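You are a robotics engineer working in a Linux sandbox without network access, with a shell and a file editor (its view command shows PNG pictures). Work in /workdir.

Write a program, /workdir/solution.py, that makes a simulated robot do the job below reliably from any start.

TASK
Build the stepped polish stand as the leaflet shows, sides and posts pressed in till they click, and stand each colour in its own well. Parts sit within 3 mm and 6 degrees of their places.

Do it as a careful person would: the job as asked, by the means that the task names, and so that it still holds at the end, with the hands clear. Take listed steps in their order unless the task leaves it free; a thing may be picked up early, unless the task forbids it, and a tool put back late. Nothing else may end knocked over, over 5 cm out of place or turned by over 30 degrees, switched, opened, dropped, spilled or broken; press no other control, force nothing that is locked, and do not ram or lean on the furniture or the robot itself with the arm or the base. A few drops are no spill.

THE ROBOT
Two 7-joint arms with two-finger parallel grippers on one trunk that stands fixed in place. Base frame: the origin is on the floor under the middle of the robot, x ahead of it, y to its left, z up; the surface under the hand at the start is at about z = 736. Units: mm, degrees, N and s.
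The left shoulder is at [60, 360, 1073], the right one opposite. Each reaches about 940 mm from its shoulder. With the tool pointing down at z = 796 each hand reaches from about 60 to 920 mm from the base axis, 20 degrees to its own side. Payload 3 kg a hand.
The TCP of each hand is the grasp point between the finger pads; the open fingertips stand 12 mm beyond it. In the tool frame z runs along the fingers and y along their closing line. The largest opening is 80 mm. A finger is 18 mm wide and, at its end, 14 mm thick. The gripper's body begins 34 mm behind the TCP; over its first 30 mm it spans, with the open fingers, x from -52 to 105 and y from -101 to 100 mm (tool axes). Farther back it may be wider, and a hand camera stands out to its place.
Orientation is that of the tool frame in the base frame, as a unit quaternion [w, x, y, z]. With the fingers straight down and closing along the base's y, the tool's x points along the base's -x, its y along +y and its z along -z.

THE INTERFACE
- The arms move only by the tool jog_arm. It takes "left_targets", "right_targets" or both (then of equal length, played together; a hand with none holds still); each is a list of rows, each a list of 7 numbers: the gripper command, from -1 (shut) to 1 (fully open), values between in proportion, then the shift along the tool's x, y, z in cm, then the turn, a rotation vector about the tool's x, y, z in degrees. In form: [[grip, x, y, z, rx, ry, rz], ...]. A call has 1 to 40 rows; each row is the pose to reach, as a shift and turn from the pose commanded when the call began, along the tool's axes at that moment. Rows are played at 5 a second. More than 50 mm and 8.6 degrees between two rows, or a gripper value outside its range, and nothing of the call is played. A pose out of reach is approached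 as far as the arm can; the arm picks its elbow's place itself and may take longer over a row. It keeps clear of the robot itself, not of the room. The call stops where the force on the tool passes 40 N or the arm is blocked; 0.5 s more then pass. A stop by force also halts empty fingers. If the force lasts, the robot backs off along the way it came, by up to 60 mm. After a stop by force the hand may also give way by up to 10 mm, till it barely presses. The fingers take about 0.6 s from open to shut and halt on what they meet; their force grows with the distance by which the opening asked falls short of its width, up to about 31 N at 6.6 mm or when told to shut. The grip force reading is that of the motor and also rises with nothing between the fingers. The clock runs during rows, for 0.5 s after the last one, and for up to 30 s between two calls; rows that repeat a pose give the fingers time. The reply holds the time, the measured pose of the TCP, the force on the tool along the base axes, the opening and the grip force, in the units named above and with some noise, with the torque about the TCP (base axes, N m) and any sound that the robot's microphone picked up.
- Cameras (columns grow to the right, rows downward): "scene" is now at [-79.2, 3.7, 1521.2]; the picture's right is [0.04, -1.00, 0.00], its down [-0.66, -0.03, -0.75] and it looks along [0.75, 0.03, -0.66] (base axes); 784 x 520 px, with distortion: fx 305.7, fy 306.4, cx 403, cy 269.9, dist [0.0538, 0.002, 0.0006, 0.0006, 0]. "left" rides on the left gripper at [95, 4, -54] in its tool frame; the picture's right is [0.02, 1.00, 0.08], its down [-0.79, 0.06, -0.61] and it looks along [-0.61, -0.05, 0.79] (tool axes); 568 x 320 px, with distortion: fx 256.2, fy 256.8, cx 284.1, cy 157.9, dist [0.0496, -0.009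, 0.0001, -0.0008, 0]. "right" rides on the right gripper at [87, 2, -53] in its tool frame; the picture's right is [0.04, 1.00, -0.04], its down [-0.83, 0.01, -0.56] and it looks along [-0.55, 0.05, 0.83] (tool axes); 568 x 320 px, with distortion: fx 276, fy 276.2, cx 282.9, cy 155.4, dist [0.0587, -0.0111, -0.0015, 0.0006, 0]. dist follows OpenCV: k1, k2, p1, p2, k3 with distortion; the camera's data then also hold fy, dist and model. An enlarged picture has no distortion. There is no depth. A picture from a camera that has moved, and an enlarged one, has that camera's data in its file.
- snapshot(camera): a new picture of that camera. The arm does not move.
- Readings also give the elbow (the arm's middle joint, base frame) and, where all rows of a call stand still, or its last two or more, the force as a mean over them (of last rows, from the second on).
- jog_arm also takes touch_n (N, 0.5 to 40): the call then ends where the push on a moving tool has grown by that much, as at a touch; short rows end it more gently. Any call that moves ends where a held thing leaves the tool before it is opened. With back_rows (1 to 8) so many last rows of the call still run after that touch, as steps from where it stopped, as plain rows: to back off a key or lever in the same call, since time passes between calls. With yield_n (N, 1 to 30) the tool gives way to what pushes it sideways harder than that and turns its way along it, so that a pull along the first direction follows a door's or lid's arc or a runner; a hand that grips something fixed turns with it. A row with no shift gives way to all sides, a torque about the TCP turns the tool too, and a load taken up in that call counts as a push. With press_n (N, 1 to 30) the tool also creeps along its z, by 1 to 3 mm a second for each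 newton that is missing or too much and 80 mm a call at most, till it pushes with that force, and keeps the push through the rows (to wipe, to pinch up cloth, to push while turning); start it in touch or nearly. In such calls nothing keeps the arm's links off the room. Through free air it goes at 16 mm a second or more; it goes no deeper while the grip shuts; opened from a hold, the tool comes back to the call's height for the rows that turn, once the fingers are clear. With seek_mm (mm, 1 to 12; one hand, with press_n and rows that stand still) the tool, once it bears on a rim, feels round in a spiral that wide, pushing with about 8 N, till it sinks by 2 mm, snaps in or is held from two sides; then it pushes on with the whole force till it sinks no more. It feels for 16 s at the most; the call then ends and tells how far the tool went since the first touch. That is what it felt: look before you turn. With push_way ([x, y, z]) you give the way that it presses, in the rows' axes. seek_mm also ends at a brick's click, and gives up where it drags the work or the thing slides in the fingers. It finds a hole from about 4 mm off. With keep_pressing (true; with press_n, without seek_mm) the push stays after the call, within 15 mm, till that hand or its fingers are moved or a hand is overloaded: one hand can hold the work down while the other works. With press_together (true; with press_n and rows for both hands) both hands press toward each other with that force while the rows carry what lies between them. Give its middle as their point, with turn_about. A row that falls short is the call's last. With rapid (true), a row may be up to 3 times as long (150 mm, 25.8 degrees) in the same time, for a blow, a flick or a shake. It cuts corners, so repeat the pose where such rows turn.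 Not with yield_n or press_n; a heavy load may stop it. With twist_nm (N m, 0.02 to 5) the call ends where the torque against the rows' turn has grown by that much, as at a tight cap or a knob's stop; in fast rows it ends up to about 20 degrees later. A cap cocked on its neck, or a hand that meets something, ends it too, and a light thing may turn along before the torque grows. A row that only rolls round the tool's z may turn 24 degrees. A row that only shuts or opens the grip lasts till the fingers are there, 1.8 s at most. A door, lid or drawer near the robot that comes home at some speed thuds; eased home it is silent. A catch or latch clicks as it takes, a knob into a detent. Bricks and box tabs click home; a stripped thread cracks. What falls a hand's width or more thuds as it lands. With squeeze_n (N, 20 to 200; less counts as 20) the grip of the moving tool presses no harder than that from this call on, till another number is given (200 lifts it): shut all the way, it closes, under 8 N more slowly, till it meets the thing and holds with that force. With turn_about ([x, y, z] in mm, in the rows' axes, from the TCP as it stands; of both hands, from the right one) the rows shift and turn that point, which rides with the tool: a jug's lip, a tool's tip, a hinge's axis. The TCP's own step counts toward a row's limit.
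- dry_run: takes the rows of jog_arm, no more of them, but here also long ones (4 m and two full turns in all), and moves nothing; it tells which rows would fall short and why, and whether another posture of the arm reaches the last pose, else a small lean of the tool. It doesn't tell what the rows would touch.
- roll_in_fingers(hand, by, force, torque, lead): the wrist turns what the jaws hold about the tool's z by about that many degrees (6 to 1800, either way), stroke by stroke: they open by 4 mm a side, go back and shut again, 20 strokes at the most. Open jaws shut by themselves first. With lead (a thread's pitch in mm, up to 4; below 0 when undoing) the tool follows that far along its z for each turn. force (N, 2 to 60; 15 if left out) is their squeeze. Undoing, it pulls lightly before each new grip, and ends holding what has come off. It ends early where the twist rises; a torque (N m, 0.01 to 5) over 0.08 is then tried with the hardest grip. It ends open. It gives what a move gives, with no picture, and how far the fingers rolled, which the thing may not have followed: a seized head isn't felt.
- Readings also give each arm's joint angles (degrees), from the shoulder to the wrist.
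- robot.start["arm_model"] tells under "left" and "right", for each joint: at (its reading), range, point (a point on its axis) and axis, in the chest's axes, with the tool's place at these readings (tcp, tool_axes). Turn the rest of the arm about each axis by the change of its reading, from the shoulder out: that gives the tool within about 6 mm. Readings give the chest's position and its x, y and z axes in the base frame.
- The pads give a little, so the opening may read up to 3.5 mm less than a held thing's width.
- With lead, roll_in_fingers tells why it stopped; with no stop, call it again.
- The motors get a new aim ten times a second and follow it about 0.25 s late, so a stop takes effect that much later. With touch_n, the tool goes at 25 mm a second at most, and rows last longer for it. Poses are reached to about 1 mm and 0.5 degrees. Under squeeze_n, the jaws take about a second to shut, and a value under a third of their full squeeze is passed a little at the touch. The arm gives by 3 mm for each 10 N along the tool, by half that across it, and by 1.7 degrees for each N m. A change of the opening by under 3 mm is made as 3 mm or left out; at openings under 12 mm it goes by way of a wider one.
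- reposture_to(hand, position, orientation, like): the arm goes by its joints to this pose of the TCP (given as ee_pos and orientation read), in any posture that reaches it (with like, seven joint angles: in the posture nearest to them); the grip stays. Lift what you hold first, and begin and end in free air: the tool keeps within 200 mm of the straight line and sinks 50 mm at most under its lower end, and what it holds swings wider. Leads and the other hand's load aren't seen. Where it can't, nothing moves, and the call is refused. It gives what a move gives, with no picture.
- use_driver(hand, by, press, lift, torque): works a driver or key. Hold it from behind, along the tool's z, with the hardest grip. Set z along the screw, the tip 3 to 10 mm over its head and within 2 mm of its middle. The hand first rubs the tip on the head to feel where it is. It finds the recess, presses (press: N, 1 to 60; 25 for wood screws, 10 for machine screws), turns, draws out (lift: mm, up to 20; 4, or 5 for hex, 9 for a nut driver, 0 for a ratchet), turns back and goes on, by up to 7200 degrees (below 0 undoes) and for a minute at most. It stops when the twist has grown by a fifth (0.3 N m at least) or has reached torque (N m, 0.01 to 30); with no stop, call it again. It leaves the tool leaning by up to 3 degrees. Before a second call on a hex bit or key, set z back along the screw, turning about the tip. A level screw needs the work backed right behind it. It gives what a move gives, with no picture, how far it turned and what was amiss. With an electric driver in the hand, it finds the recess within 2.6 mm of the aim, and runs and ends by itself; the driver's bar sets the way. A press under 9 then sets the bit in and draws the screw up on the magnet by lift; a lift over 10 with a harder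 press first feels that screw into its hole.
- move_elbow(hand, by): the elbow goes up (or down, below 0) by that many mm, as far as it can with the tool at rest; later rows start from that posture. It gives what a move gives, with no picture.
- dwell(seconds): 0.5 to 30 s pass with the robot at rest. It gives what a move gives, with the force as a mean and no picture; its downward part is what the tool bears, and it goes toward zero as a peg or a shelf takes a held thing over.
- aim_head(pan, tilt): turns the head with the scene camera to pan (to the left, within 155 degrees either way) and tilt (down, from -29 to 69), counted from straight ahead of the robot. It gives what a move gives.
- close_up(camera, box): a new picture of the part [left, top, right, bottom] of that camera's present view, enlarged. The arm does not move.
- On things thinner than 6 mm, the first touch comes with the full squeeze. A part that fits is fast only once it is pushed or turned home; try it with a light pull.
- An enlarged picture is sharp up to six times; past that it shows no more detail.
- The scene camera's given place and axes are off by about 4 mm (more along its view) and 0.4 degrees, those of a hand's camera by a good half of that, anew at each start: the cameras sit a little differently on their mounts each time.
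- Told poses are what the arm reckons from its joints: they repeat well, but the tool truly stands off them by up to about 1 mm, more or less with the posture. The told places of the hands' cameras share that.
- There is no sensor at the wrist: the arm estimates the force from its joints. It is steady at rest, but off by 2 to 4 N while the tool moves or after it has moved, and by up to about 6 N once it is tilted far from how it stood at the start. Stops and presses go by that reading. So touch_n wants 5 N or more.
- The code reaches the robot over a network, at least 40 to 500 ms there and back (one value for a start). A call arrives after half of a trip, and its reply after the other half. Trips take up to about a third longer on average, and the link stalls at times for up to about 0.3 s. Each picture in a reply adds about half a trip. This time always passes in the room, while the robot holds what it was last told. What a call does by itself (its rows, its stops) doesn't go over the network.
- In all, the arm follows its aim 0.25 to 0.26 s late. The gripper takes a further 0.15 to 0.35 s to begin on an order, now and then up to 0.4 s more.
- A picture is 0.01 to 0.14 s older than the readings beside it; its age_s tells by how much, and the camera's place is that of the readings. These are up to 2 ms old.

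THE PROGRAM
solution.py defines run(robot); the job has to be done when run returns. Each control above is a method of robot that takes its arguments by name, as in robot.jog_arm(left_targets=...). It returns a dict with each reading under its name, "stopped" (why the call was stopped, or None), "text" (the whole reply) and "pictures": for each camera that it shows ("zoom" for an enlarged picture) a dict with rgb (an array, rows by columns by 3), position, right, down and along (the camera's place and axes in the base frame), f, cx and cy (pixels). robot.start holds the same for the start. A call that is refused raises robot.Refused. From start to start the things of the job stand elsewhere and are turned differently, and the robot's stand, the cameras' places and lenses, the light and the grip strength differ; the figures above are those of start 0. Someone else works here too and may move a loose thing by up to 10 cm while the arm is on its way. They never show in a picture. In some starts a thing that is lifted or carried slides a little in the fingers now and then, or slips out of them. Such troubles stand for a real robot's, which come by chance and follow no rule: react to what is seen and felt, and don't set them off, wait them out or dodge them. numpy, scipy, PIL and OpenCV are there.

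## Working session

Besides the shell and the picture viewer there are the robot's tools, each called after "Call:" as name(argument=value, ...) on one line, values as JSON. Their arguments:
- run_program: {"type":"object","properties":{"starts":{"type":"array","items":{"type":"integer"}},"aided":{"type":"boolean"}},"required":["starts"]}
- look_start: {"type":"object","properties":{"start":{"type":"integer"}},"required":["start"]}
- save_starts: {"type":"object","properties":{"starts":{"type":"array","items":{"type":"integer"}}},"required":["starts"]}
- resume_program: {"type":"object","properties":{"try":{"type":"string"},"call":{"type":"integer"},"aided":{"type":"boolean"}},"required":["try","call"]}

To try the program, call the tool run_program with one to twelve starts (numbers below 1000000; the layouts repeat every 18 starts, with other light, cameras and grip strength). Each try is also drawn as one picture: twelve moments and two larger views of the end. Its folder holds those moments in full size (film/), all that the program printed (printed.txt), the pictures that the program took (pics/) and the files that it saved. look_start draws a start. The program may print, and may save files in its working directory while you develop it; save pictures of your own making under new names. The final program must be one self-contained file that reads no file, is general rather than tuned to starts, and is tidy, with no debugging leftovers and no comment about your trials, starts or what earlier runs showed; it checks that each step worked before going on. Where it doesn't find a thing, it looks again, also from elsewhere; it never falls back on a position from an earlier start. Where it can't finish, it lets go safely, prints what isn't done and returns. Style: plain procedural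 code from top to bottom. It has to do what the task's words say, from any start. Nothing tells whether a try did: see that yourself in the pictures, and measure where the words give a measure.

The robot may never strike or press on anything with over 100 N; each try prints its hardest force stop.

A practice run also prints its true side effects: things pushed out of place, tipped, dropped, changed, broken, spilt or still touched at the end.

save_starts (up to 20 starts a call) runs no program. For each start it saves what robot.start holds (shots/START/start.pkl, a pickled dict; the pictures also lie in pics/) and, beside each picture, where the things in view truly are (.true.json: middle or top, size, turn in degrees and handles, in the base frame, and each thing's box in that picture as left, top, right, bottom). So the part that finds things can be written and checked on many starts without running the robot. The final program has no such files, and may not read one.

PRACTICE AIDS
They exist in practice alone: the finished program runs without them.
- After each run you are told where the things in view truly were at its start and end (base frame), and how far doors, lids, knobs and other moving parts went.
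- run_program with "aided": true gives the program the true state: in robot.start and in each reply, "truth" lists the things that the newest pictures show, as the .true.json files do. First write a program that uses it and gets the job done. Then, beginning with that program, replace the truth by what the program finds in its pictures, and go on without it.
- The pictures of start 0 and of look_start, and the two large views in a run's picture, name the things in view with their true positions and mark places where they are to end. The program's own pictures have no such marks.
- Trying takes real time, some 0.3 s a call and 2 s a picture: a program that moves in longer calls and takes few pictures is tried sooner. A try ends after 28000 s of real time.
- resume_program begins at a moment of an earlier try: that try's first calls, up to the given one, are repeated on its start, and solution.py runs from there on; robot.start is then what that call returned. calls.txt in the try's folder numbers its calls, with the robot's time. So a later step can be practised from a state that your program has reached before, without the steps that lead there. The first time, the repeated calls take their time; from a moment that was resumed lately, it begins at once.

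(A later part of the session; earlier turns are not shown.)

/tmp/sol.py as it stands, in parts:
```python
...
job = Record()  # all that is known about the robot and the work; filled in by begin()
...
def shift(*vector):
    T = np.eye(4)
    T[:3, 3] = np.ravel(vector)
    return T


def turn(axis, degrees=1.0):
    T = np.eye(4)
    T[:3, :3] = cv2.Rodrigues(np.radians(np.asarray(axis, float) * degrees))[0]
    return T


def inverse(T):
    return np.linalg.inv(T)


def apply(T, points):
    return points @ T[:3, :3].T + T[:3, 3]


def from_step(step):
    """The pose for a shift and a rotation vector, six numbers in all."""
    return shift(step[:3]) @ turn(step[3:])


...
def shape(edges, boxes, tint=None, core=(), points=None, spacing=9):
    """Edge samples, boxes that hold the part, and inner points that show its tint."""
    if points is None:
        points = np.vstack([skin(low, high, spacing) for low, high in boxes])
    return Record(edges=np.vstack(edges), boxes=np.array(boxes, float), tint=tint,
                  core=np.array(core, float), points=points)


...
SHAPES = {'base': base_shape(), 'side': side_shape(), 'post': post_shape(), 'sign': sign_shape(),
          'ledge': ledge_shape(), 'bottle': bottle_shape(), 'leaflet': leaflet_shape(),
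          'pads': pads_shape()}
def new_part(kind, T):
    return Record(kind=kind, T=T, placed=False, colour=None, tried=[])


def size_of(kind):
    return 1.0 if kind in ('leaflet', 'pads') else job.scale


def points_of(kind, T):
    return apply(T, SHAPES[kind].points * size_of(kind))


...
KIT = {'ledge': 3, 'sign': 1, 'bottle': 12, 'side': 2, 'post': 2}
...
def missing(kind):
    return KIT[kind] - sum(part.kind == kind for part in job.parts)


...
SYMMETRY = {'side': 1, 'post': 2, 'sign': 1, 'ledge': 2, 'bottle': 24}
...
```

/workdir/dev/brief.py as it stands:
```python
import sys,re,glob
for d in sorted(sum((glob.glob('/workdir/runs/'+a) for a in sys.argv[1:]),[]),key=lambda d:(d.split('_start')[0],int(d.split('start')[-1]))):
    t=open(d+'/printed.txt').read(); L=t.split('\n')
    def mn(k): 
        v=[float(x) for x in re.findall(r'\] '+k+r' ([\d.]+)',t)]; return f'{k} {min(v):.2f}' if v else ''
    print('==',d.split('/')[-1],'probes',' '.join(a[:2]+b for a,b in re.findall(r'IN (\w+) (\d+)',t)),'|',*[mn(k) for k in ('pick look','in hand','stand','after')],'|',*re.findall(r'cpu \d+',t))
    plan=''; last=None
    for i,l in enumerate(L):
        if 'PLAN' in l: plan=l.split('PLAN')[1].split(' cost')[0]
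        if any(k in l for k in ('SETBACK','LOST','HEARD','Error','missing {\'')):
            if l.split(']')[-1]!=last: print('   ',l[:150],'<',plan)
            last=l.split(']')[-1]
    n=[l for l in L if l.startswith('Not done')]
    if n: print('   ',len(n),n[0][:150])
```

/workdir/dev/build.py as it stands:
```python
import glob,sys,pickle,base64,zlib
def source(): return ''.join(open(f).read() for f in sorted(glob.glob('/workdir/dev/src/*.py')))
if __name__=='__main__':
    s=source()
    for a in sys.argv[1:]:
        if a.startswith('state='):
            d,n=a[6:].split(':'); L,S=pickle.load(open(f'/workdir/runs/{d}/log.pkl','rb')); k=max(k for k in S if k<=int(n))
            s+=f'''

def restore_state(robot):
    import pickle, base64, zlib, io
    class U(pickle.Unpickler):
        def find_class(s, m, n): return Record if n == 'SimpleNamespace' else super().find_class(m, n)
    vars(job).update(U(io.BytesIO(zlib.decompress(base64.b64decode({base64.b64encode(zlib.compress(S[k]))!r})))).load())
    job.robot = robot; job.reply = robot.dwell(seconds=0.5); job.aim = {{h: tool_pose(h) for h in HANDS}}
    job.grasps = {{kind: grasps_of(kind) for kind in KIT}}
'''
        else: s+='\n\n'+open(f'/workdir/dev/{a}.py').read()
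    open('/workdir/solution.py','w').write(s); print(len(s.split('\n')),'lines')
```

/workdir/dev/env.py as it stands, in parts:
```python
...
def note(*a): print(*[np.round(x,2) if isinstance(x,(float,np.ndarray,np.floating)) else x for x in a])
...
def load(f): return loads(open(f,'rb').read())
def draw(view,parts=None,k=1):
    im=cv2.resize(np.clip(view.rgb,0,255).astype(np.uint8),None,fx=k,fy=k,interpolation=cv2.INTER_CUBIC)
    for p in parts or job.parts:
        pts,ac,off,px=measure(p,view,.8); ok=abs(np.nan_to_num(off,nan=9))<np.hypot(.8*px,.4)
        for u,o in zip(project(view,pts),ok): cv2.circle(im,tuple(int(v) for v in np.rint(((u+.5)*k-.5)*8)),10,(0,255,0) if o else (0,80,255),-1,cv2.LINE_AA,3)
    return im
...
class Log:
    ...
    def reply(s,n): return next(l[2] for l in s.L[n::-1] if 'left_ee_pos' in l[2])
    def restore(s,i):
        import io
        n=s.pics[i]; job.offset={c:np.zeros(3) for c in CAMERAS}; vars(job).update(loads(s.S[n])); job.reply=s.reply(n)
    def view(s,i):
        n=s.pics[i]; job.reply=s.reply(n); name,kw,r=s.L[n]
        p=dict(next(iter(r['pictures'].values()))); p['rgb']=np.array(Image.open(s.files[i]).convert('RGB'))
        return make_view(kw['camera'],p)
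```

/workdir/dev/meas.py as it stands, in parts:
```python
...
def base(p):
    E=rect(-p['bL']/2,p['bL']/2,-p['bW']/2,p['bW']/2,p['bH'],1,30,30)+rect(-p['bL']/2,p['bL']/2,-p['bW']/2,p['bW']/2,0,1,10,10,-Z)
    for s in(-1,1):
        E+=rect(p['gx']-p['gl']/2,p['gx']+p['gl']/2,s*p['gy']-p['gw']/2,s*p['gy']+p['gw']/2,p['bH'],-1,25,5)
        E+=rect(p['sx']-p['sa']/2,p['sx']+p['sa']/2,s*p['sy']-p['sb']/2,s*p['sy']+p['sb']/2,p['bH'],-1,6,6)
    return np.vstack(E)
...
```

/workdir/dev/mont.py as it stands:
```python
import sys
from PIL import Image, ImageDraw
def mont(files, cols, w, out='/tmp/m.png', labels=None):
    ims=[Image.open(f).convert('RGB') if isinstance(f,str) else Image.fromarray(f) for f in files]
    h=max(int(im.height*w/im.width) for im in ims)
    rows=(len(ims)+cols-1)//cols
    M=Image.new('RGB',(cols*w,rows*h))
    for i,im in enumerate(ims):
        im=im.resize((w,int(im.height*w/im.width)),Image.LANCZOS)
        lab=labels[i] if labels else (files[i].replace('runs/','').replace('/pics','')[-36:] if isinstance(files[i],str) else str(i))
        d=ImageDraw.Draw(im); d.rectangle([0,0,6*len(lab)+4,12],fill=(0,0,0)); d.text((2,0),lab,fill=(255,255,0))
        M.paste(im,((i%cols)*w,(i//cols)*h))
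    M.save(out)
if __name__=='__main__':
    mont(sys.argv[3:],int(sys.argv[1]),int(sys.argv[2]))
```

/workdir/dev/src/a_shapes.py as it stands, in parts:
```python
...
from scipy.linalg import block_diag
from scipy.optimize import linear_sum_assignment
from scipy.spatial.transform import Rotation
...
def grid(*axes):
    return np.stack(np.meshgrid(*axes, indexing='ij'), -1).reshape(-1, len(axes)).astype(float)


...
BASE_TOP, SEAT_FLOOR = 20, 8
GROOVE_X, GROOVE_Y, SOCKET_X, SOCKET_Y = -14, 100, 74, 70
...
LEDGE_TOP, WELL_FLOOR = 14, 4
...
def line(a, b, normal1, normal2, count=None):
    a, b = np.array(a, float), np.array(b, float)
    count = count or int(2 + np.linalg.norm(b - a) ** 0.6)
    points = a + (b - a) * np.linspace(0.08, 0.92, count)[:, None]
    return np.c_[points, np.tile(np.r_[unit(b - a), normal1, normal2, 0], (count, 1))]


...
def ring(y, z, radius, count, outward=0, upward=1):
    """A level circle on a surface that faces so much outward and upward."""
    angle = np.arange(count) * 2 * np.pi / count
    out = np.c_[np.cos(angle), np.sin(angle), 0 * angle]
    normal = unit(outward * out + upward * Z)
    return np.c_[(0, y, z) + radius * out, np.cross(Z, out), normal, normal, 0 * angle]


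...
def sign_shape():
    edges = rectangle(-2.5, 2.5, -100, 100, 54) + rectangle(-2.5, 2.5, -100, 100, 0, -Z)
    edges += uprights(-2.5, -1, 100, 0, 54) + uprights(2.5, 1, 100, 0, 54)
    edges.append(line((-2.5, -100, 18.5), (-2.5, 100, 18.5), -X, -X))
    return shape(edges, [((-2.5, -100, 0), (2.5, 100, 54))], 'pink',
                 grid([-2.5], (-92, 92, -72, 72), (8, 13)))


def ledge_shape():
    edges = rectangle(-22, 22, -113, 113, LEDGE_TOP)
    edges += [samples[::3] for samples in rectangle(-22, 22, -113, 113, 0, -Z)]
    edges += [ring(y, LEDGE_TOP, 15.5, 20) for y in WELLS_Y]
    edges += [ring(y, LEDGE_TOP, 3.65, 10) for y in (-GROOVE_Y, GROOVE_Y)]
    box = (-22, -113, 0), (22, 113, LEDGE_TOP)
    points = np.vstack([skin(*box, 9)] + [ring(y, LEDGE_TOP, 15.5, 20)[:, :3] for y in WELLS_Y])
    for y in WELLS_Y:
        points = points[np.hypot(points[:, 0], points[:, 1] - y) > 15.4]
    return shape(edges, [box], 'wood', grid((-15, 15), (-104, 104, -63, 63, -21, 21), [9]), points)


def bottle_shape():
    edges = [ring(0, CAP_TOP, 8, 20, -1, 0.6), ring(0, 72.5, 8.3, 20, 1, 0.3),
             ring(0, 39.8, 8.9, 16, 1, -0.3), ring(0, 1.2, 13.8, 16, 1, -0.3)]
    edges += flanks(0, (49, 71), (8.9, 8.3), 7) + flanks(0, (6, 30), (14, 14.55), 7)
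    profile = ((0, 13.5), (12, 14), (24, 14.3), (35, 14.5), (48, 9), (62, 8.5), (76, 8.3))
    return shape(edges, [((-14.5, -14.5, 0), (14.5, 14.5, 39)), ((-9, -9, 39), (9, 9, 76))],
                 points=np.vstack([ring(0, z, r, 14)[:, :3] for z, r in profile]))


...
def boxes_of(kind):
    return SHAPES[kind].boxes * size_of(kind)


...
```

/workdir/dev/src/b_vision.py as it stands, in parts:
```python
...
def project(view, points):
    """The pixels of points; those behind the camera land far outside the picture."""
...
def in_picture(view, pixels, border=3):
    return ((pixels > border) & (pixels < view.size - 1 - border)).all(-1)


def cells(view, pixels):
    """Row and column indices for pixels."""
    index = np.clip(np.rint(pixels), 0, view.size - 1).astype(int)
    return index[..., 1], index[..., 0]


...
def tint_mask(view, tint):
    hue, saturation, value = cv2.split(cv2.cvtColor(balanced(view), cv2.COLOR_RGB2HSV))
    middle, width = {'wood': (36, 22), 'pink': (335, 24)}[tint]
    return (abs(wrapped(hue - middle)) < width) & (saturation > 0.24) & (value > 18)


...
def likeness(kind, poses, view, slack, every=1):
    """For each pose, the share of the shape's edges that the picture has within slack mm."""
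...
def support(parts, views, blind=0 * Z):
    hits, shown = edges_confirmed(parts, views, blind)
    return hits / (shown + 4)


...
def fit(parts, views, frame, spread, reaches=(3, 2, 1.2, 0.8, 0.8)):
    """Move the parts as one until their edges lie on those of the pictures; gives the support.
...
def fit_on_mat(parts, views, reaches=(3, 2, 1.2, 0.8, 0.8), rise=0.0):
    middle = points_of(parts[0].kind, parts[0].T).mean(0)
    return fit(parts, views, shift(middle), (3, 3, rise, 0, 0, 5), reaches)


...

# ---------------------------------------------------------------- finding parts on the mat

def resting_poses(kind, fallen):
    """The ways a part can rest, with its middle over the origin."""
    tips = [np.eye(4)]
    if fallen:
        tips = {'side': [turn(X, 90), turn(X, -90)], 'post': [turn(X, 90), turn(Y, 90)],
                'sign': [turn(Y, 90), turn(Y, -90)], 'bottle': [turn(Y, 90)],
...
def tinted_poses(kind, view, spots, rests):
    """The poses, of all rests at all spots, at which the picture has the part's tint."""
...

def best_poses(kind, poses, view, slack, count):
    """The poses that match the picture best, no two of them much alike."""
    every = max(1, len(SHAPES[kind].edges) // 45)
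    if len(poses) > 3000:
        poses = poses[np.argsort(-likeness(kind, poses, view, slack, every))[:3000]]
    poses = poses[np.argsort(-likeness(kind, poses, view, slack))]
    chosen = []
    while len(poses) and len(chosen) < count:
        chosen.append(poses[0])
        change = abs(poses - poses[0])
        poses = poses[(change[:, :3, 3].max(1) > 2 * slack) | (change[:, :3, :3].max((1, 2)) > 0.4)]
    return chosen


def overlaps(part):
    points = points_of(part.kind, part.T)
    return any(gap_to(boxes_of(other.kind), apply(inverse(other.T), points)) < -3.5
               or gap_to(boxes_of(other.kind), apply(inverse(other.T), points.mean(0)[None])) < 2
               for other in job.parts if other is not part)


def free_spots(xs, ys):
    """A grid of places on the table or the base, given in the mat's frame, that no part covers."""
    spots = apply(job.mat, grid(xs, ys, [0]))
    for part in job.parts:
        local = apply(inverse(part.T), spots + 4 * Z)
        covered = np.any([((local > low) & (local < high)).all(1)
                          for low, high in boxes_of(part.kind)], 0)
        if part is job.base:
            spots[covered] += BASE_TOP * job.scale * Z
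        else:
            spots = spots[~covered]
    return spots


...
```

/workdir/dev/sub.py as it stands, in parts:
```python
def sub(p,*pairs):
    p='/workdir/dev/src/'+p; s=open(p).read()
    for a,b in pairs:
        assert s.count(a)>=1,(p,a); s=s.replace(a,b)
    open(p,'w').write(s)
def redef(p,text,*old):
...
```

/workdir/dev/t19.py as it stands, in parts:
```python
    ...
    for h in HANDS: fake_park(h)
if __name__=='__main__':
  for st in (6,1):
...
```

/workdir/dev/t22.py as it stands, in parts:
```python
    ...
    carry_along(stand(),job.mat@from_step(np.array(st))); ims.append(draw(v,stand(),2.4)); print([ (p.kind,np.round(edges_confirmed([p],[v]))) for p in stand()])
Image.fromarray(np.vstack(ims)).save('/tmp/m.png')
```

```bash
cd /workdir/dev; python3 brief.py '025*' | grep -v HEARD; for d in ../runs/025*; do echo $d $(grep -E 'DROP|PHOTOS' $d/printed.txt | sed 's/ [0-9]*s\]/]/' | tr -s ' ' | tr '\n' ' '); done
cat > falls.py <<'E'
from env import *
import re
def fall_sets():
    out=[]
    for d in sorted(glob.glob('/workdir/runs/025*')):
        for n in re.findall(r'\[(\d+) \d+s\] PHOTOS',open(d+'/printed.txt').read()): out.append((d.split('/')[-1],int(n)))
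    return out
def load_set(run,n):
    G=Log(run); k=max(i for i,p in enumerate(G.pics) if p<=n)
    G.restore(min(k+1,len(G.pics)-1)); idx=[k-2,k-1,k]
    for i in range(k+1,min(k+9,len(G.pics))):
        if G.L[G.pics[i]][1]['camera']=='scene': break
        idx.append(i)
    views=[G.view(i) for i in idx]; truth=[t for i in idx for t in G.L[G.pics[i]][2].get('truth',[])]
    return views,truth
def tile(ims,cols,f='/tmp/m.png'):
    h=max(i.shape[0] for i in ims); w=max(i.shape[1] for i in ims); R=-(-len(ims)//cols); M=np.zeros((R*h,cols*w,3),np.uint8)
    for j,im in enumerate(ims): M[j//cols*h:j//cols*h+im.shape[0],j%cols*w:j%cols*w+im.shape[1]]=im
    Image.fromarray(M).save(f)
if __name__=='__main__':
    ims=[]
    for j,(run,n) in enumerate(fall_sets()):
        views,truth=load_set(run,n); print(j,run,n,len(views),{t['name'] for t in truth if 'tester' not in t['name']})
        for v in (views[2],views[0],views[1]):
            im=cv2.resize(v.rgb.astype(np.uint8),(330,219),interpolation=cv2.INTER_AREA); cv2.putText(im,str(j),(4,16),0,.6,(255,255,0),2); ims.append(im)
    tile(ims,6)
E
python3 falls.py
```

```text
== 025_start39 probes si0 si0 | pick look 0.72 in hand 0.95 stand 0.92 after 0.89 | cpu 67
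== 025_start41 probes si0 | pick look 0.62 in hand 0.98 stand 0.86 after 0.88 | cpu 65
== 025_start45 probes si0 si0 | pick look 0.75 in hand 0.87 stand 0.94 after 0.90 | cpu 70
== 025_start47 probes si0 si0 | pick look 0.85 in hand 0.85 stand 0.94 after 0.86 | cpu 73
== 025_start49 probes si0 | pick look 0.78 in hand 0.90 stand 0.91 after 0.89 | cpu 69
== 025_start51 probes  | pick look 0.83    | cpu 66
== 025_start52 probes si0 | pick look 0.74 in hand 0.94 stand 0.82 after 0.86 | cpu 71
== 025_start53 probes si0 si0 | pick look 0.55 in hand 0.97 stand 0.93 after 0.88 | cpu 78
    [136 291s] SETBACK the post does not stand as expected <  left side left
../runs/025_start39 [89] DROP post [ 77.46 -79.12 96.58] 12 16 [95] PHOTOS {'post': 1} [123] DROP post [ 71.54 -79.34 136.17] 13 17 [134] DROP ledge [-134.07 249.66 95.87] 4 8 [140] PHOTOS {'ledge': 1, 'post': 2}
../runs/025_start41 [65] DROP side [ 93.54 -222.81 135.6 ] 6 10 [71] PHOTOS {'side': 1} [96] DROP post [69.22 17.83 95.94] 16 20 [108] DROP sign [ 75.63 263.99 95.9 ] 2 6 [114] PHOTOS {'sign': 1, 'side': 1, 'post': 1}
../runs/025_start45 [110] DROP post [ 97.06 -224.42 96.93] 11 15 [115] PHOTOS {'post': 1} [143] DROP post [ 52.07 -237.51 137.03] 8 12 [157] DROP ledge [-52.27 135.77 95.83] 12 16 [163] PHOTOS {'ledge': 1, 'sign': 1, 'post': 2}
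../runs/025_start47 [129] DROP post [ -24.62 -336.89 92. ] 6 10 [134] PHOTOS {'bottle': 1, 'post': 1} [163] DROP post [-116.59 -118.17 92.18] 18 22 [177] DROP ledge [ -8.8 257.43 94.08] 4 8 [183] PHOTOS {'ledge': 1, 'bottle': 1, 'post': 2}
../runs/025_start49 [83] DROP side [-24.33 -45.04 96.15] 24 28 [89] PHOTOS {'side': 1} [115] DROP post [ 70.38 -45.42 74.01] 17 21 [125] DROP sign [ 32.9 0.15 183.17] 10 14 [130] PHOTOS {'sign': 1, 'side': 1, 'post': 1}
../runs/025_start51 [32] DROP sign [ 67.12 230.59 106.14] 4 8 [46] DROP side [-145.92 -21.78 49.5 ] 20 24 [52] PHOTOS {'sign': 1, 'side': 1} [78] DROP side [ -25.53 -237.35 95.96] 8 12 [92] DROP ledge [-64.61 -0.09 72.18] 15 19 [98] PHOTOS {'ledge': 1, 'sign': 1, 'bottle': 1, 'side': 2}
../runs/025_start52 [80] DROP side [ 16.99 -123.27 96.46] 11 15 [86] PHOTOS {'side': 1} [114] DROP post [ 98.9 -358.23 79. ] 1 5 [126] DROP sign [-69.18 56.25 134.92] 6 10 [132] PHOTOS {'sign': 1, 'side': 1, 'post': 1}
../runs/025_start53 [110] DROP post [ 71.9 -46.3 95.57] 20 24 [116] PHOTOS {'post': 1} [149] DROP ledge [-65.56 0.18 96.39] 14 18 [155] PHOTOS {'ledge': 1, 'post': 2}
0 025_start39 95 11 {'bottle ledge', 'header sign'}
1 025_start39 140 11 {'bottle ledge', 'header sign'}
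2 025_start41 71 11 {'bottle ledge', 'header sign'}
3 025_start41 114 11 {'bottle ledge', 'header sign'}
4 025_start45 115 11 {'bottle ledge', 'header sign'}
5 025_start45 163 11 {'bottle ledge', 'header sign'}
6 025_start47 134 11 {'bottle ledge', 'header sign'}
7 025_start47 183 11 {'bottle ledge', 'header sign'}
8 025_start49 89 11 {'bottle ledge', 'header sign'}
9 025_start49 130 11 {'bottle ledge', 'header sign'}
10 025_start51 52 11 {'bottle ledge', 'header sign'}
11 025_start51 98 11 {'bottle ledge', 'header sign'}
12 025_start52 86 11 {'bottle ledge', 'header sign'}
13 025_start52 132 11 {'bottle ledge', 'header sign'}
14 025_start53 116 11 {'bottle ledge', 'header sign'}
15 025_start53 155 11 {'bottle ledge', 'header sign'}
```

View /tmp/m.png

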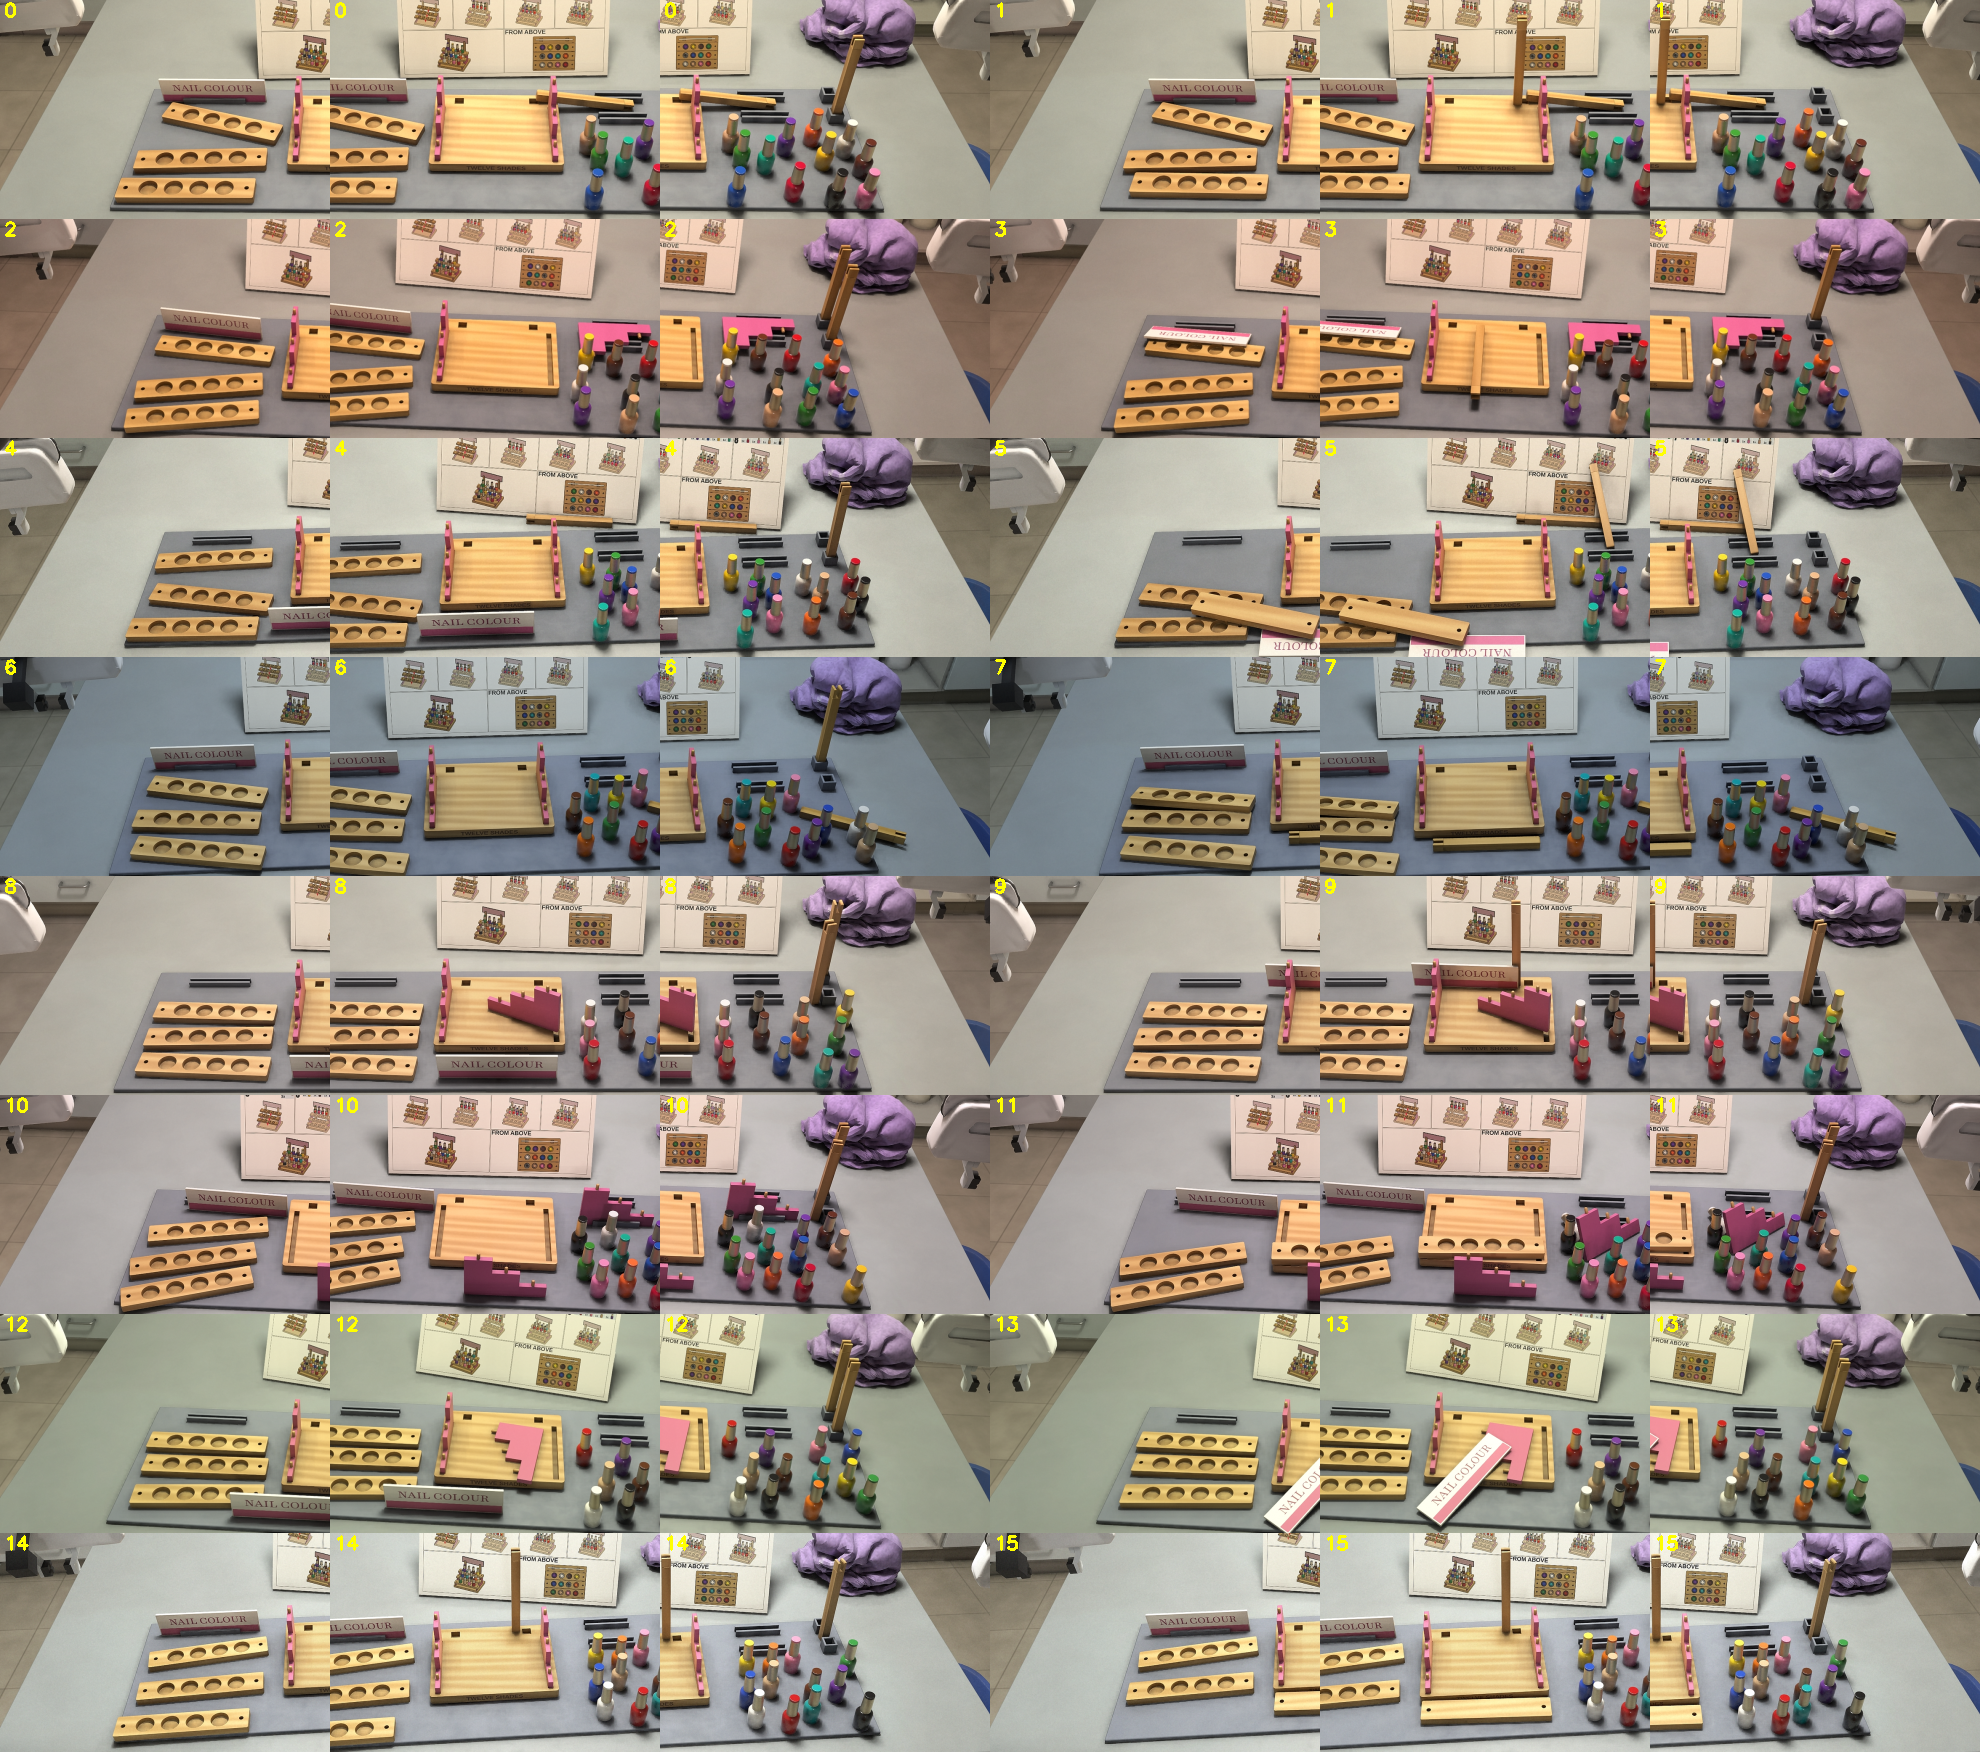

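```bash
cd /workdir/dev; cp -r src src_025
cat > e2.py <<'E'
from sub import *
sub('a_shapes.py',
("""    edges.append(line((-2.5, -100, 18.5), (-2.5, 100, 18.5), -X, -X))
""","""    edges += [line((2.5 * s, -100, 18.5), (2.5 * s, 100, 18.5), s * X, s * X) for s in (-1, 1)]
"""),
("grid([-2.5], (-92, 92, -72, 72), (8, 13))","grid([0], (-92, 92, -72, 72), (8, 13))"),
("""    edges += [ring(y, LEDGE_TOP, 3.65, 10) for y in (-GROOVE_Y, GROOVE_Y)]
""","""    edges += [ring(y, z, 3.65, 10, 0, up) for y in (-GROOVE_Y, GROOVE_Y)
              for z, up in ((0, -1), (LEDGE_TOP, 1))]
"""))
E
cat sub.py; grep -n "sign_shape" -A8 src/a_shapes.py | head -12; nproc; free -g | head -2
```

```text
def sub(p,*pairs):
    p='/workdir/dev/src/'+p; s=open(p).read()
    for a,b in pairs:
        assert s.count(a)>=1,(p,a); s=s.replace(a,b)
    open(p,'w').write(s)
def redef(p,text,*old):
    "replace top-level functions (first one named in text, plus those in old) by text"
    import re
    p='/workdir/dev/src/'+p; s=open(p).read(); names=list(old)+re.findall(r'^def (\w+)',text,re.M); at=None
    for n in names:
        m=re.search(r'^def %s\(.*?(?=^\S|\Z)'%n,s[:],re.M|re.S)
        m=re.search(r'^def %s\(.*\n(?:(?:[ ].*)?\n)*'%n,s,re.M)
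        if m:
            s=s[:m.start()]+('@@@\n' if at is None else '')+s[m.end():]; at=1
    assert at,names
    s=s.replace('@@@\n',text.strip('\n')+'\n\n\n'); open(p,'w').write(s.rstrip('\n')+'\n')
185:def sign_shape():
186-    edges = rectangle(-2.5, 2.5, -100, 100, 54) + rectangle(-2.5, 2.5, -100, 100, 0, -Z)
187-    edges += uprights(-2.5, -1, 100, 0, 54) + uprights(2.5, 1, 100, 0, 54)
188-    edges.append(line((-2.5, -100, 18.5), (-2.5, 100, 18.5), -X, -X))
189-    return shape(edges, [((-2.5, -100, 0), (2.5, 100, 54))], 'pink',
190-                 grid([-2.5], (-92, 92, -72, 72), (8, 13)))
191-
192-
193-def ledge_shape():
--
239:SHAPES = {'base': base_shape(), 'side': side_shape(), 'post': post_shape(), 'sign': sign_shape(),
240-          'ledge': ledge_shape(), 'bottle': bottle_shape(), 'leaflet': leaflet_shape(),
2
               total        used        free      shared  buff/cache   available
Mem:               3           0           3           0           0           3
```

```bash
cd /workdir/dev; python3 e2.py; cat > e2.py <<'E'
from sub import *
redef('b_vision.py','''
def upright_guesses(kind, views, count):
    """Likely poses of parts of that kind that stand on the table or the base."""
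    spacing = 2.5 if kind in ('bottle', 'post') else 3.5
    spots = free_spots(np.arange(-270, 220, spacing), np.arange(-520, 520, spacing))
    step = min(15, np.degrees(8 / np.ptp(SHAPES[kind].points[:, :2])))
    rests = [turn(Z, yaw) for yaw in np.arange(0, 360 / SYMMETRY[kind], step)]
    for view in views:
        shown = spots[in_picture(view, project(view, spots + 30 * Z))]
        shown = shown[np.linalg.norm(shown - view.T[:3, 3], axis=1) < 2.3 * view.focal[0]]
        for T in best_poses(kind, tinted_poses(kind, view, shown, rests), view, spacing, count):
            guess = new_part(kind, T)
            if not overlaps(guess) and fit_on_mat([guess], views, (3, 2, 1.2, 0.8)) > 0.3:
                yield guess


def tinted_space(kind, views):
    """A map of the space over the table: where many views show that kind's tint, and no part is."""
    points = apply(job.mat, grid(*SPACE))
    votes, shown = np.zeros((2, len(points)))
    for view in views:
        pixels = project(view, points)
        inside = in_picture(view, pixels)
        shown += inside
        votes += inside & tint_mask(view, SHAPES[kind].tint)[cells(view, pixels)]
    filled = votes > 0.5 * shown
    for part in job.parts:
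        filled[filled] = ~covered(part, points[filled])
    return filled.reshape([len(axis) for axis in SPACE])


def poses_within(kind, space):
    """Poses, turned any way, at which the core of that kind's shape lies in the marked space."""
    margin = 240 // CELL
    space = np.pad(space, margin)
    core, marked, found = SHAPES[kind].core * size_of(kind), np.flatnonzero(space), []
    turns = Rotation.from_quat(np.random.default_rng(0).normal(size=(TURNS[kind], 4))).as_matrix()
    for k, R in enumerate(turns):
        left, misses = marked, 0
        for step in np.rint((core[1:] - core[0]) @ R.T / CELL).astype(int) @ space.strides:
            misses = misses + ~space.flat[left + step]
            left, misses = left[misses <= len(core) / 6], misses[misses <= len(core) / 6]
            if not len(left):
                break
        found.append(np.c_[left, 0 * left + k])
    note('   cells', len(marked), 'poses', sum(map(len, found)))
    index, k = np.random.default_rng(0).permutation(np.concatenate(found))[:300000].T
    corner = [axis[0] - margin * CELL for axis in SPACE]
    poses = np.tile(np.eye(4), (len(k), 1, 1))
    poses[:, :3, :3] = turns[k]
    poses[:, :3, 3] = CELL * np.c_[np.unravel_index(index, space.shape)] + corner - turns[k] @ core[0]
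    return job.mat @ poses


def agreement(kind, poses, views, slack, samples):
    """For each pose, its likeness in the mean of the views that show it."""
    total, count = np.zeros((2, len(poses)))
    for view in views:
        shown = in_picture(view, project(view, middles(kind, poses)))
        total[shown] += likeness(kind, poses[shown], view, slack, len(SHAPES[kind].edges) // samples)
        count += shown
    return total / (count + 0.3)


def fallen_guesses(kind, views, count):
    """Likely poses of parts of that kind that lie or lean in any way."""
    poses, random = poses_within(kind, tinted_space(kind, views)), np.random.default_rng(0)
    for samples, keep in ((14, 15000), (50, 3000)):
        poses = poses[np.argsort(-agreement(kind, poses, views, 5, samples))[:keep]]
    centre = shift(points_of(kind, np.eye(4)).mean(0))
    levers = np.sqrt((1 - np.eye(3)) @ SHAPES[kind].points.var(0))
    for T in distinct(poses, 12, count):
        for slack in (4, 3, 3, 2, 2, 1.5):
            steps = random.normal(size=(120, 6)) * np.r_[1, 1, 1, np.degrees(1 / levers)] * slack / 2
            near = T @ centre @ np.array([from_step(step) for step in [0 * steps[0], *steps]]) @ inverse(centre)
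            T = near[np.argmax(agreement(kind, near, views, slack, 50))]
        guess = new_part(kind, T)
        if fit_freely(guess, views) > 0.4:
            yield guess
            for flip in LOOKALIKES.get(kind, ()):
                other = new_part(kind, guess.T @ centre @ flip @ inverse(centre))
                fit_freely(other, views)
                yield other


def find(kind, views, fallen):
    """Add the missing parts of that kind to the known ones, the clearest first."""
    guesses = list(upright_guesses(kind, views[:5], 10 + 2 * missing(kind)))
''','find','resting_poses')
E
echo
```

```text
(no output)
```

```bash
cd /workdir/dev; cat > e2.py <<'E'
from sub import *
redef('b_vision.py','''
def upright_guesses(kind, views):
    """Likely places for parts of that kind that stand on the table or the base."""
    spacing = 2.5 if kind in ('bottle', 'post') else 3.5
    spots = free_spots(np.arange(-270, 220, spacing), np.arange(-520, 520, spacing))
    step = min(15, np.degrees(8 / np.ptp(SHAPES[kind].points[:, :2])))
    rests = [turn(Z, yaw) for yaw in np.arange(-90, 360 / SYMMETRY[kind] - 90, step)]
    for view in views:
        shown = spots[in_picture(view, project(view, spots + 30 * Z))]
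        shown = shown[np.linalg.norm(shown - view.T[:3, 3], axis=1) < 2.3 * view.focal[0]]
        poses = tinted_poses(kind, view, shown, rests)
        for T in best_poses(kind, poses, view, spacing, 10 + 2 * missing(kind)):
            guess = new_part(kind, T)
            if not overlaps(guess) and fit_on_mat([guess], views) > 0.3:
                yield guess


def likely_space(kind, views):
    """A map of the free space in which most views show a kind's tint, or in which a bottle can rest."""
    points, size = apply(job.mat, grid(*SPACE)), [len(axis) for axis in SPACE]
    solid = np.any([covered(part, points) for part in job.parts] + [points[:, 2] < job.mat[2, 3] - 5], 0)
    if kind == 'bottle':
        return abs(CELL * distance_transform_edt(~solid.reshape(size)) - 18) < 7
    votes = np.zeros(len(points))
    for view in views:
        pixels = project(view, points)
        votes += in_picture(view, pixels) * (tint_mask(view, SHAPES[kind].tint)[cells(view, pixels)] - 0.5)
    return ((votes > 0) & ~solid).reshape(size)


def poses_within(kind, space, random):
    """Poses, turned any way, at which the core of that kind's shape lies in the marked space."""
    margin = 240 // CELL
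    space = np.pad(space, margin)
    core, marked, found = SHAPES[kind].core * size_of(kind), np.flatnonzero(space), []
    turns = Rotation.from_quat(random.normal(size=(TURNS[kind], 4))).as_matrix()
    for k, R in enumerate(turns):
        left, misses = marked, 0
        for step in np.rint((core[1:] - core[0]) @ R.T / CELL).astype(int) @ space.strides:
            misses = misses + ~space.take(left + step)
            left, misses = left[misses <= len(core) / 6], misses[misses <= len(core) / 6]
        found.append(left * len(turns) + k)
    note('   cells', len(marked), 'poses', sum(map(len, found)))
    index, k = np.divmod(random.permutation(np.concatenate(found))[:400000], len(turns))
    poses = np.tile(np.eye(4), (len(k), 1, 1))
    poses[:, :3, :3] = turns[k]
    poses[:, :3, 3] = CELL * (np.c_[np.unravel_index(index, space.shape)] - margin) - turns[k] @ core[0]
    return job.mat @ shift([axis[0] for axis in SPACE]) @ poses


def agreement(kind, poses, views, slack, samples):
    """For each pose, its mean likeness in the views that show it, judged by so many samples."""
    total, count = np.zeros((2, len(poses)))
    middles = poses[:, :3] @ np.r_[points_of(kind, np.eye(4)).mean(0), 1]
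    for view in views:
        shown = in_picture(view, project(view, middles))
        total[shown] += likeness(kind, poses[shown], view, slack, len(SHAPES[kind].edges) // samples)
        count += shown
    return total / (count + 0.3)


def fit_freely(part, views):
    return fit([part], views, shift(points_of(part.kind, part.T).mean(0)), (3, 3, 3, 6, 6, 6))


def fallen_guesses(kind, views):
    """Likely poses for parts of that kind that lie or lean in any way."""
    random = np.random.default_rng(int(job.reply['time_s']))
    poses = poses_within(kind, likely_space(kind, views), random)
    for samples, keep in ((14, 15000), (50, 3000)):
        poses = poses[np.argsort(-agreement(kind, poses, views, 5, samples))[:keep]]
    centre = shift(points_of(kind, np.eye(4)).mean(0))
    spread = np.r_[1, 1, 1, np.degrees(((1 - np.eye(3)) @ SHAPES[kind].points.var(0)) ** -0.5)] / 2
    for rank, T in enumerate(distinct(poses, 12, 30)):
        for slack in (4, 3, 3, 2, 2, 1.5):
            steps = random.normal(size=(120, 6)) * spread * slack
            near = np.array([T] + [T @ centre @ from_step(step) @ inverse(centre) for step in steps])
            T = near[np.argmax(agreement(kind, near, views, slack, 50))]
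        guess = new_part(kind, T)
        guess.rank = rank
        if fit_freely(guess, views) > 0.3:
            yield guess


def covered(part, points):
    local = apply(inverse(part.T), points)
    return np.any([((local > low) & (local < high)).all(1) for low, high in boxes_of(part.kind)], 0)


def distinct(poses, distance, count):
    """The first so many of the poses, no two of them much alike."""
    chosen = []
    while len(poses) and len(chosen) < count:
        chosen.append(poses[0])
        change = abs(poses - poses[0])
        poses = poses[(change[:, :3, 3].max(1) > distance) | (change[:, :3, :3].max((1, 2)) > 0.4)]
    return chosen
''','find','resting_poses')
redef('b_vision.py','''
def best_poses(kind, poses, view, slack, count):
    """The poses that match the picture best."""
    every = max(1, len(SHAPES[kind].edges) // 45)
    if len(poses) > 3000:
        poses = poses[np.argsort(-likeness(kind, poses, view, slack, every))[:3000]]
    return distinct(poses[np.argsort(-likeness(kind, poses, view, slack))], 2 * slack, count)
''')
sub('b_vision.py',('''        local = apply(inverse(part.T), spots + 4 * Z)
        covered = np.any([((local > low) & (local < high)).all(1)
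                          for low, high in boxes_of(part.kind)], 0)
        if part is job.base:
            spots[covered] += BASE_TOP * job.scale * Z
        else:
            spots = spots[~covered]
''','''        if part is job.base:
            spots[covered(part, spots + 4 * Z)] += BASE_TOP * job.scale * Z
        else:
            spots = spots[~covered(part, spots + 4 * Z)]
'''),('''finding parts on the mat
''','''finding parts on the mat

CELL = 6
SPACE = np.arange(-270, 250, CELL), np.arange(-540, 540, CELL), np.arange(-8, 200, CELL)
TURNS = {'side': 30000, 'post': 6000, 'sign': 30000, 'ledge': 15000, 'bottle': 200}

'''))
sub('a_shapes.py',("from scipy.optimize","from scipy.ndimage import distance_transform_edt\nfrom scipy.optimize"),
("""((-9, -9, 39), (9, 9, 76))],
                 points=""","""((-9, -9, 39), (9, 9, 76))], None,
                 (18 * Z, 50 * Z), """))
E
python3 e2.py; cat > t25.py <<'E'
from falls import *
import os
for j in map(int,sys.argv[1:]):
    run,n=fall_sets()[j]; views,truth=load_set(run,n); out={}
    for kind in KIT:
        if not missing(kind): continue
        t=time.time(); gs=list(fallen_guesses(kind,views)); out[kind]=gs
        sc=[(support([g],views),g) for g in gs if not overlaps(g)]; sc.sort(key=lambda x:-x[0])
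        print(j,kind,missing(kind),'%.0fs'%(time.time()-t),' | '.join('%.2f r%d %s'%(s,g.rank,np.round(apply(inverse(job.mat),points_of(kind,g.T).mean(0))).astype(int).tolist()) for s,g in sc[:7]),flush=True)
    pickle.dump({k:[g.T for g in v] for k,v in out.items()},open(f'/tmp/fg{j}.pkl','wb'))
E
export OMP_NUM_THREADS=1 OPENBLAS_NUM_THREADS=1; (python3 t25.py 0 2 4 6 > /tmp/a.txt 2>&1 &  python3 t25.py 3 5 11 > /tmp/b.txt 2>&1; wait); cat /tmp/a.txt /tmp/b.txt | cut -c1-230
```

```text
   cells 45303 poses 10058399
0 post 1 30s 0.69 r29 [75, -165, 21] | 0.56 r7 [-205, 166, 140] | 0.47 r1 [-207, 158, 132] | 0.46 r5 [-206, 41, 133] | 0.45 r12 [-235, 64, 166] | 0.45 r21 [-191, 153, 183] | 0.44 r17 [-200, 55, 139]
   cells 4238 poses 83400
2 side 1 21s 0.81 r0 [55, -212, 18] | 0.81 r27 [55, -212, 18] | 0.81 r1 [55, -212, 18] | 0.81 r15 [55, -212, 18] | 0.80 r13 [55, -212, 18] | 0.80 r2 [55, -212, 18] | 0.71 r29 [55, -212, 19]
   cells 35430 poses 6667082
4 post 1 29s 0.78 r0 [159, -136, -1] | 0.77 r9 [159, -136, -1] | 0.58 r29 [-154, -1, 156] | 0.47 r26 [-155, -9, 158] | 0.46 r12 [-237, 97, 163] | 0.46 r11 [-185, -7, 122] | 0.44 r7 [-192, 59, 130]
   cells 63660 poses 3702976
6 bottle 1 24s 0.74 r28 [241, -113, 47] | 0.64 r27 [238, -129, 18] | 0.63 r29 [233, -118, 43] | 0.62 r10 [239, -118, 46] | 0.60 r13 [227, -114, 22] | 0.60 r18 [245, -119, 25] | 0.58 r21 [234, -117, 20]
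   cells 29528 poses 5543083
6 post 1 32s 0.50 r13 [-193, 2, 164] | 0.47 r9 [-210, -7, 162] | 0.45 r1 [-216, 6, 172] | 0.45 r26 [-196, 8, 169] | 0.43 r14 [-217, 6, 175] | 0.43 r3 [-185, -2, 173] | 0.42 r21 [-191, 148, 179]
   cells 4047 poses 10849
3 sign 1 12s 0.44 r1 [81, 267, -2] | 0.42 r4 [78, 271, -15] | 0.40 r0 [58, 271, 24] | 0.38 r5 [92, 265, 13] | 0.38 r9 [74, 267, 15] | 0.32 r14 [7, 184, 53] | 0.31 r3 [67, 267, 17]
   cells 4047 poses 74307
3 side 1 20s 0.82 r7 [55, -212, 18] | 0.82 r1 [55, -212, 18] | 0.82 r0 [55, -212, 18] | 0.82 r2 [55, -212, 18] | 0.81 r8 [55, -212, 18] | 0.57 r12 [56, -212, 23] | 0.47 r20 [56, -212, 25]
   cells 42817 poses 13909558
3 post 1 28s 0.52 r8 [-237, -51, 166] | 0.49 r28 [-238, -36, 170] | 0.46 r23 [-202, -67, 130] | 0.44 r29 [-172, 143, 177] | 0.44 r25 [-171, 136, 172] | 0.43 r27 [-169, 149, 175] | 0.41 r7 [-230, -59, 159]
   cells 38770 poses 2697179
5 ledge 1 31s 0.56 r24 [-219, 137, 157] | 0.45 r25 [-210, 149, 153] | 0.43 r12 [-196, 95, 143] | 0.42 r7 [-176, 4, 127] | 0.41 r20 [-216, 143, 158] | 0.40 r22 [-159, -6, 140] | 0.40 r21 [-172, 23, 116]
   cells 886 poses 933
5 sign 1 9s 0.44 r8 [-170, 43, -6] | 0.40 r14 [-150, 41, 19] | 0.40 r13 [-170, 40, 21] | 0.39 r7 [-165, 44, -16] | 0.38 r23 [-161, 41, 26] | 0.37 r1 [-188, -181, 123] | 0.37 r15 [-161, 42, 26]
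   cells 38770 poses 11102474
5 post 2 29s 0.83 r28 [136, -217, 54] | 0.75 r13 [158, -136, -1] | 0.71 r14 [158, -136, -1] | 0.46 r10 [-262, 122, 140] | 0.45 r18 [-224, 62, 179] | 0.44 r11 [-192, -13, 136] | 0.43 r27 [-261, 120, 136]
   cells 36690 poses 2654650
11 ledge 1 34s 0.81 r1 [-61, 4, 25] | 0.48 r26 [-206, -24, 157] | 0.41 r27 [-183, -15, 155] | 0.40 r12 [-187, 21, 138] | 0.40 r8 [-190, 14, 169] | 0.40 r28 [-203, 10, 153] | 0.40 r23 [-190, 210, 118]
   cells 5882 poses 436677
11 sign 1 22s 0.50 r15 [58, 211, -9] | 0.49 r24 [57, 211, -9] | 0.41 r7 [-202, 17, 133] | 0.39 r28 [-219, -70, 156] | 0.37 r27 [-221, -71, 153] | 0.36 r12 [-196, -6, 123] | 0.36 r6 [-195, -17, 132]
   cells 65916 poses 4154412
11 bottle 1 21s 0.77 r1 [210, 116, 38] | 0.64 r20 [215, -82, 51] | 0.64 r29 [221, 111, 16] | 0.61 r9 [215, 114, 15] | 0.60 r21 [216, 114, 15] | 0.60 r22 [213, 112, 14] | 0.59 r2 [215, 114, 15]
   cells 5882 poses 21271
11 side 2 14s 0.91 r1 [-146, -9, 34] | 0.91 r19 [-146, -9, 34] | 0.91 r3 [-146, -9, 34] | 0.81 r4 [-13, -217, 32] | 0.81 r0 [-14, -217, 32] | 0.81 r2 [-13, -217, 32] | 0.81 r20 [-13, -217, 32]
```

```bash
cd /workdir/dev; cat > t26.py <<'E'
from falls import *
j=int(sys.argv[1]); kind=sys.argv[2]; views,truth=load_set(*fall_sets()[j]); ims=[]
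gs=[new_part(kind,T) for T in pickle.load(open(f'/tmp/fg{j}.pkl','rb'))[kind]]; gs.sort(key=lambda g:-support([g],views))
for i in map(int,sys.argv[3:]):
    v=views[i]; im=draw(v,gs[:1]); m=tint_mask(v,SHAPES[kind].tint or 'wood'); e=cv2.morphologyEx(np.uint8(m),cv2.MORPH_GRADIENT,np.ones((2,2)))>0; im[e]=(255,255,0)
    ims.append(cv2.resize(im,(568,int(568*im.shape[0]/im.shape[1])),interpolation=cv2.INTER_AREA)[-320:])
tile(ims,3)
E
python3 t26.py 3 sign 2 3 4 5 6 10
```

```text
(no output)
```

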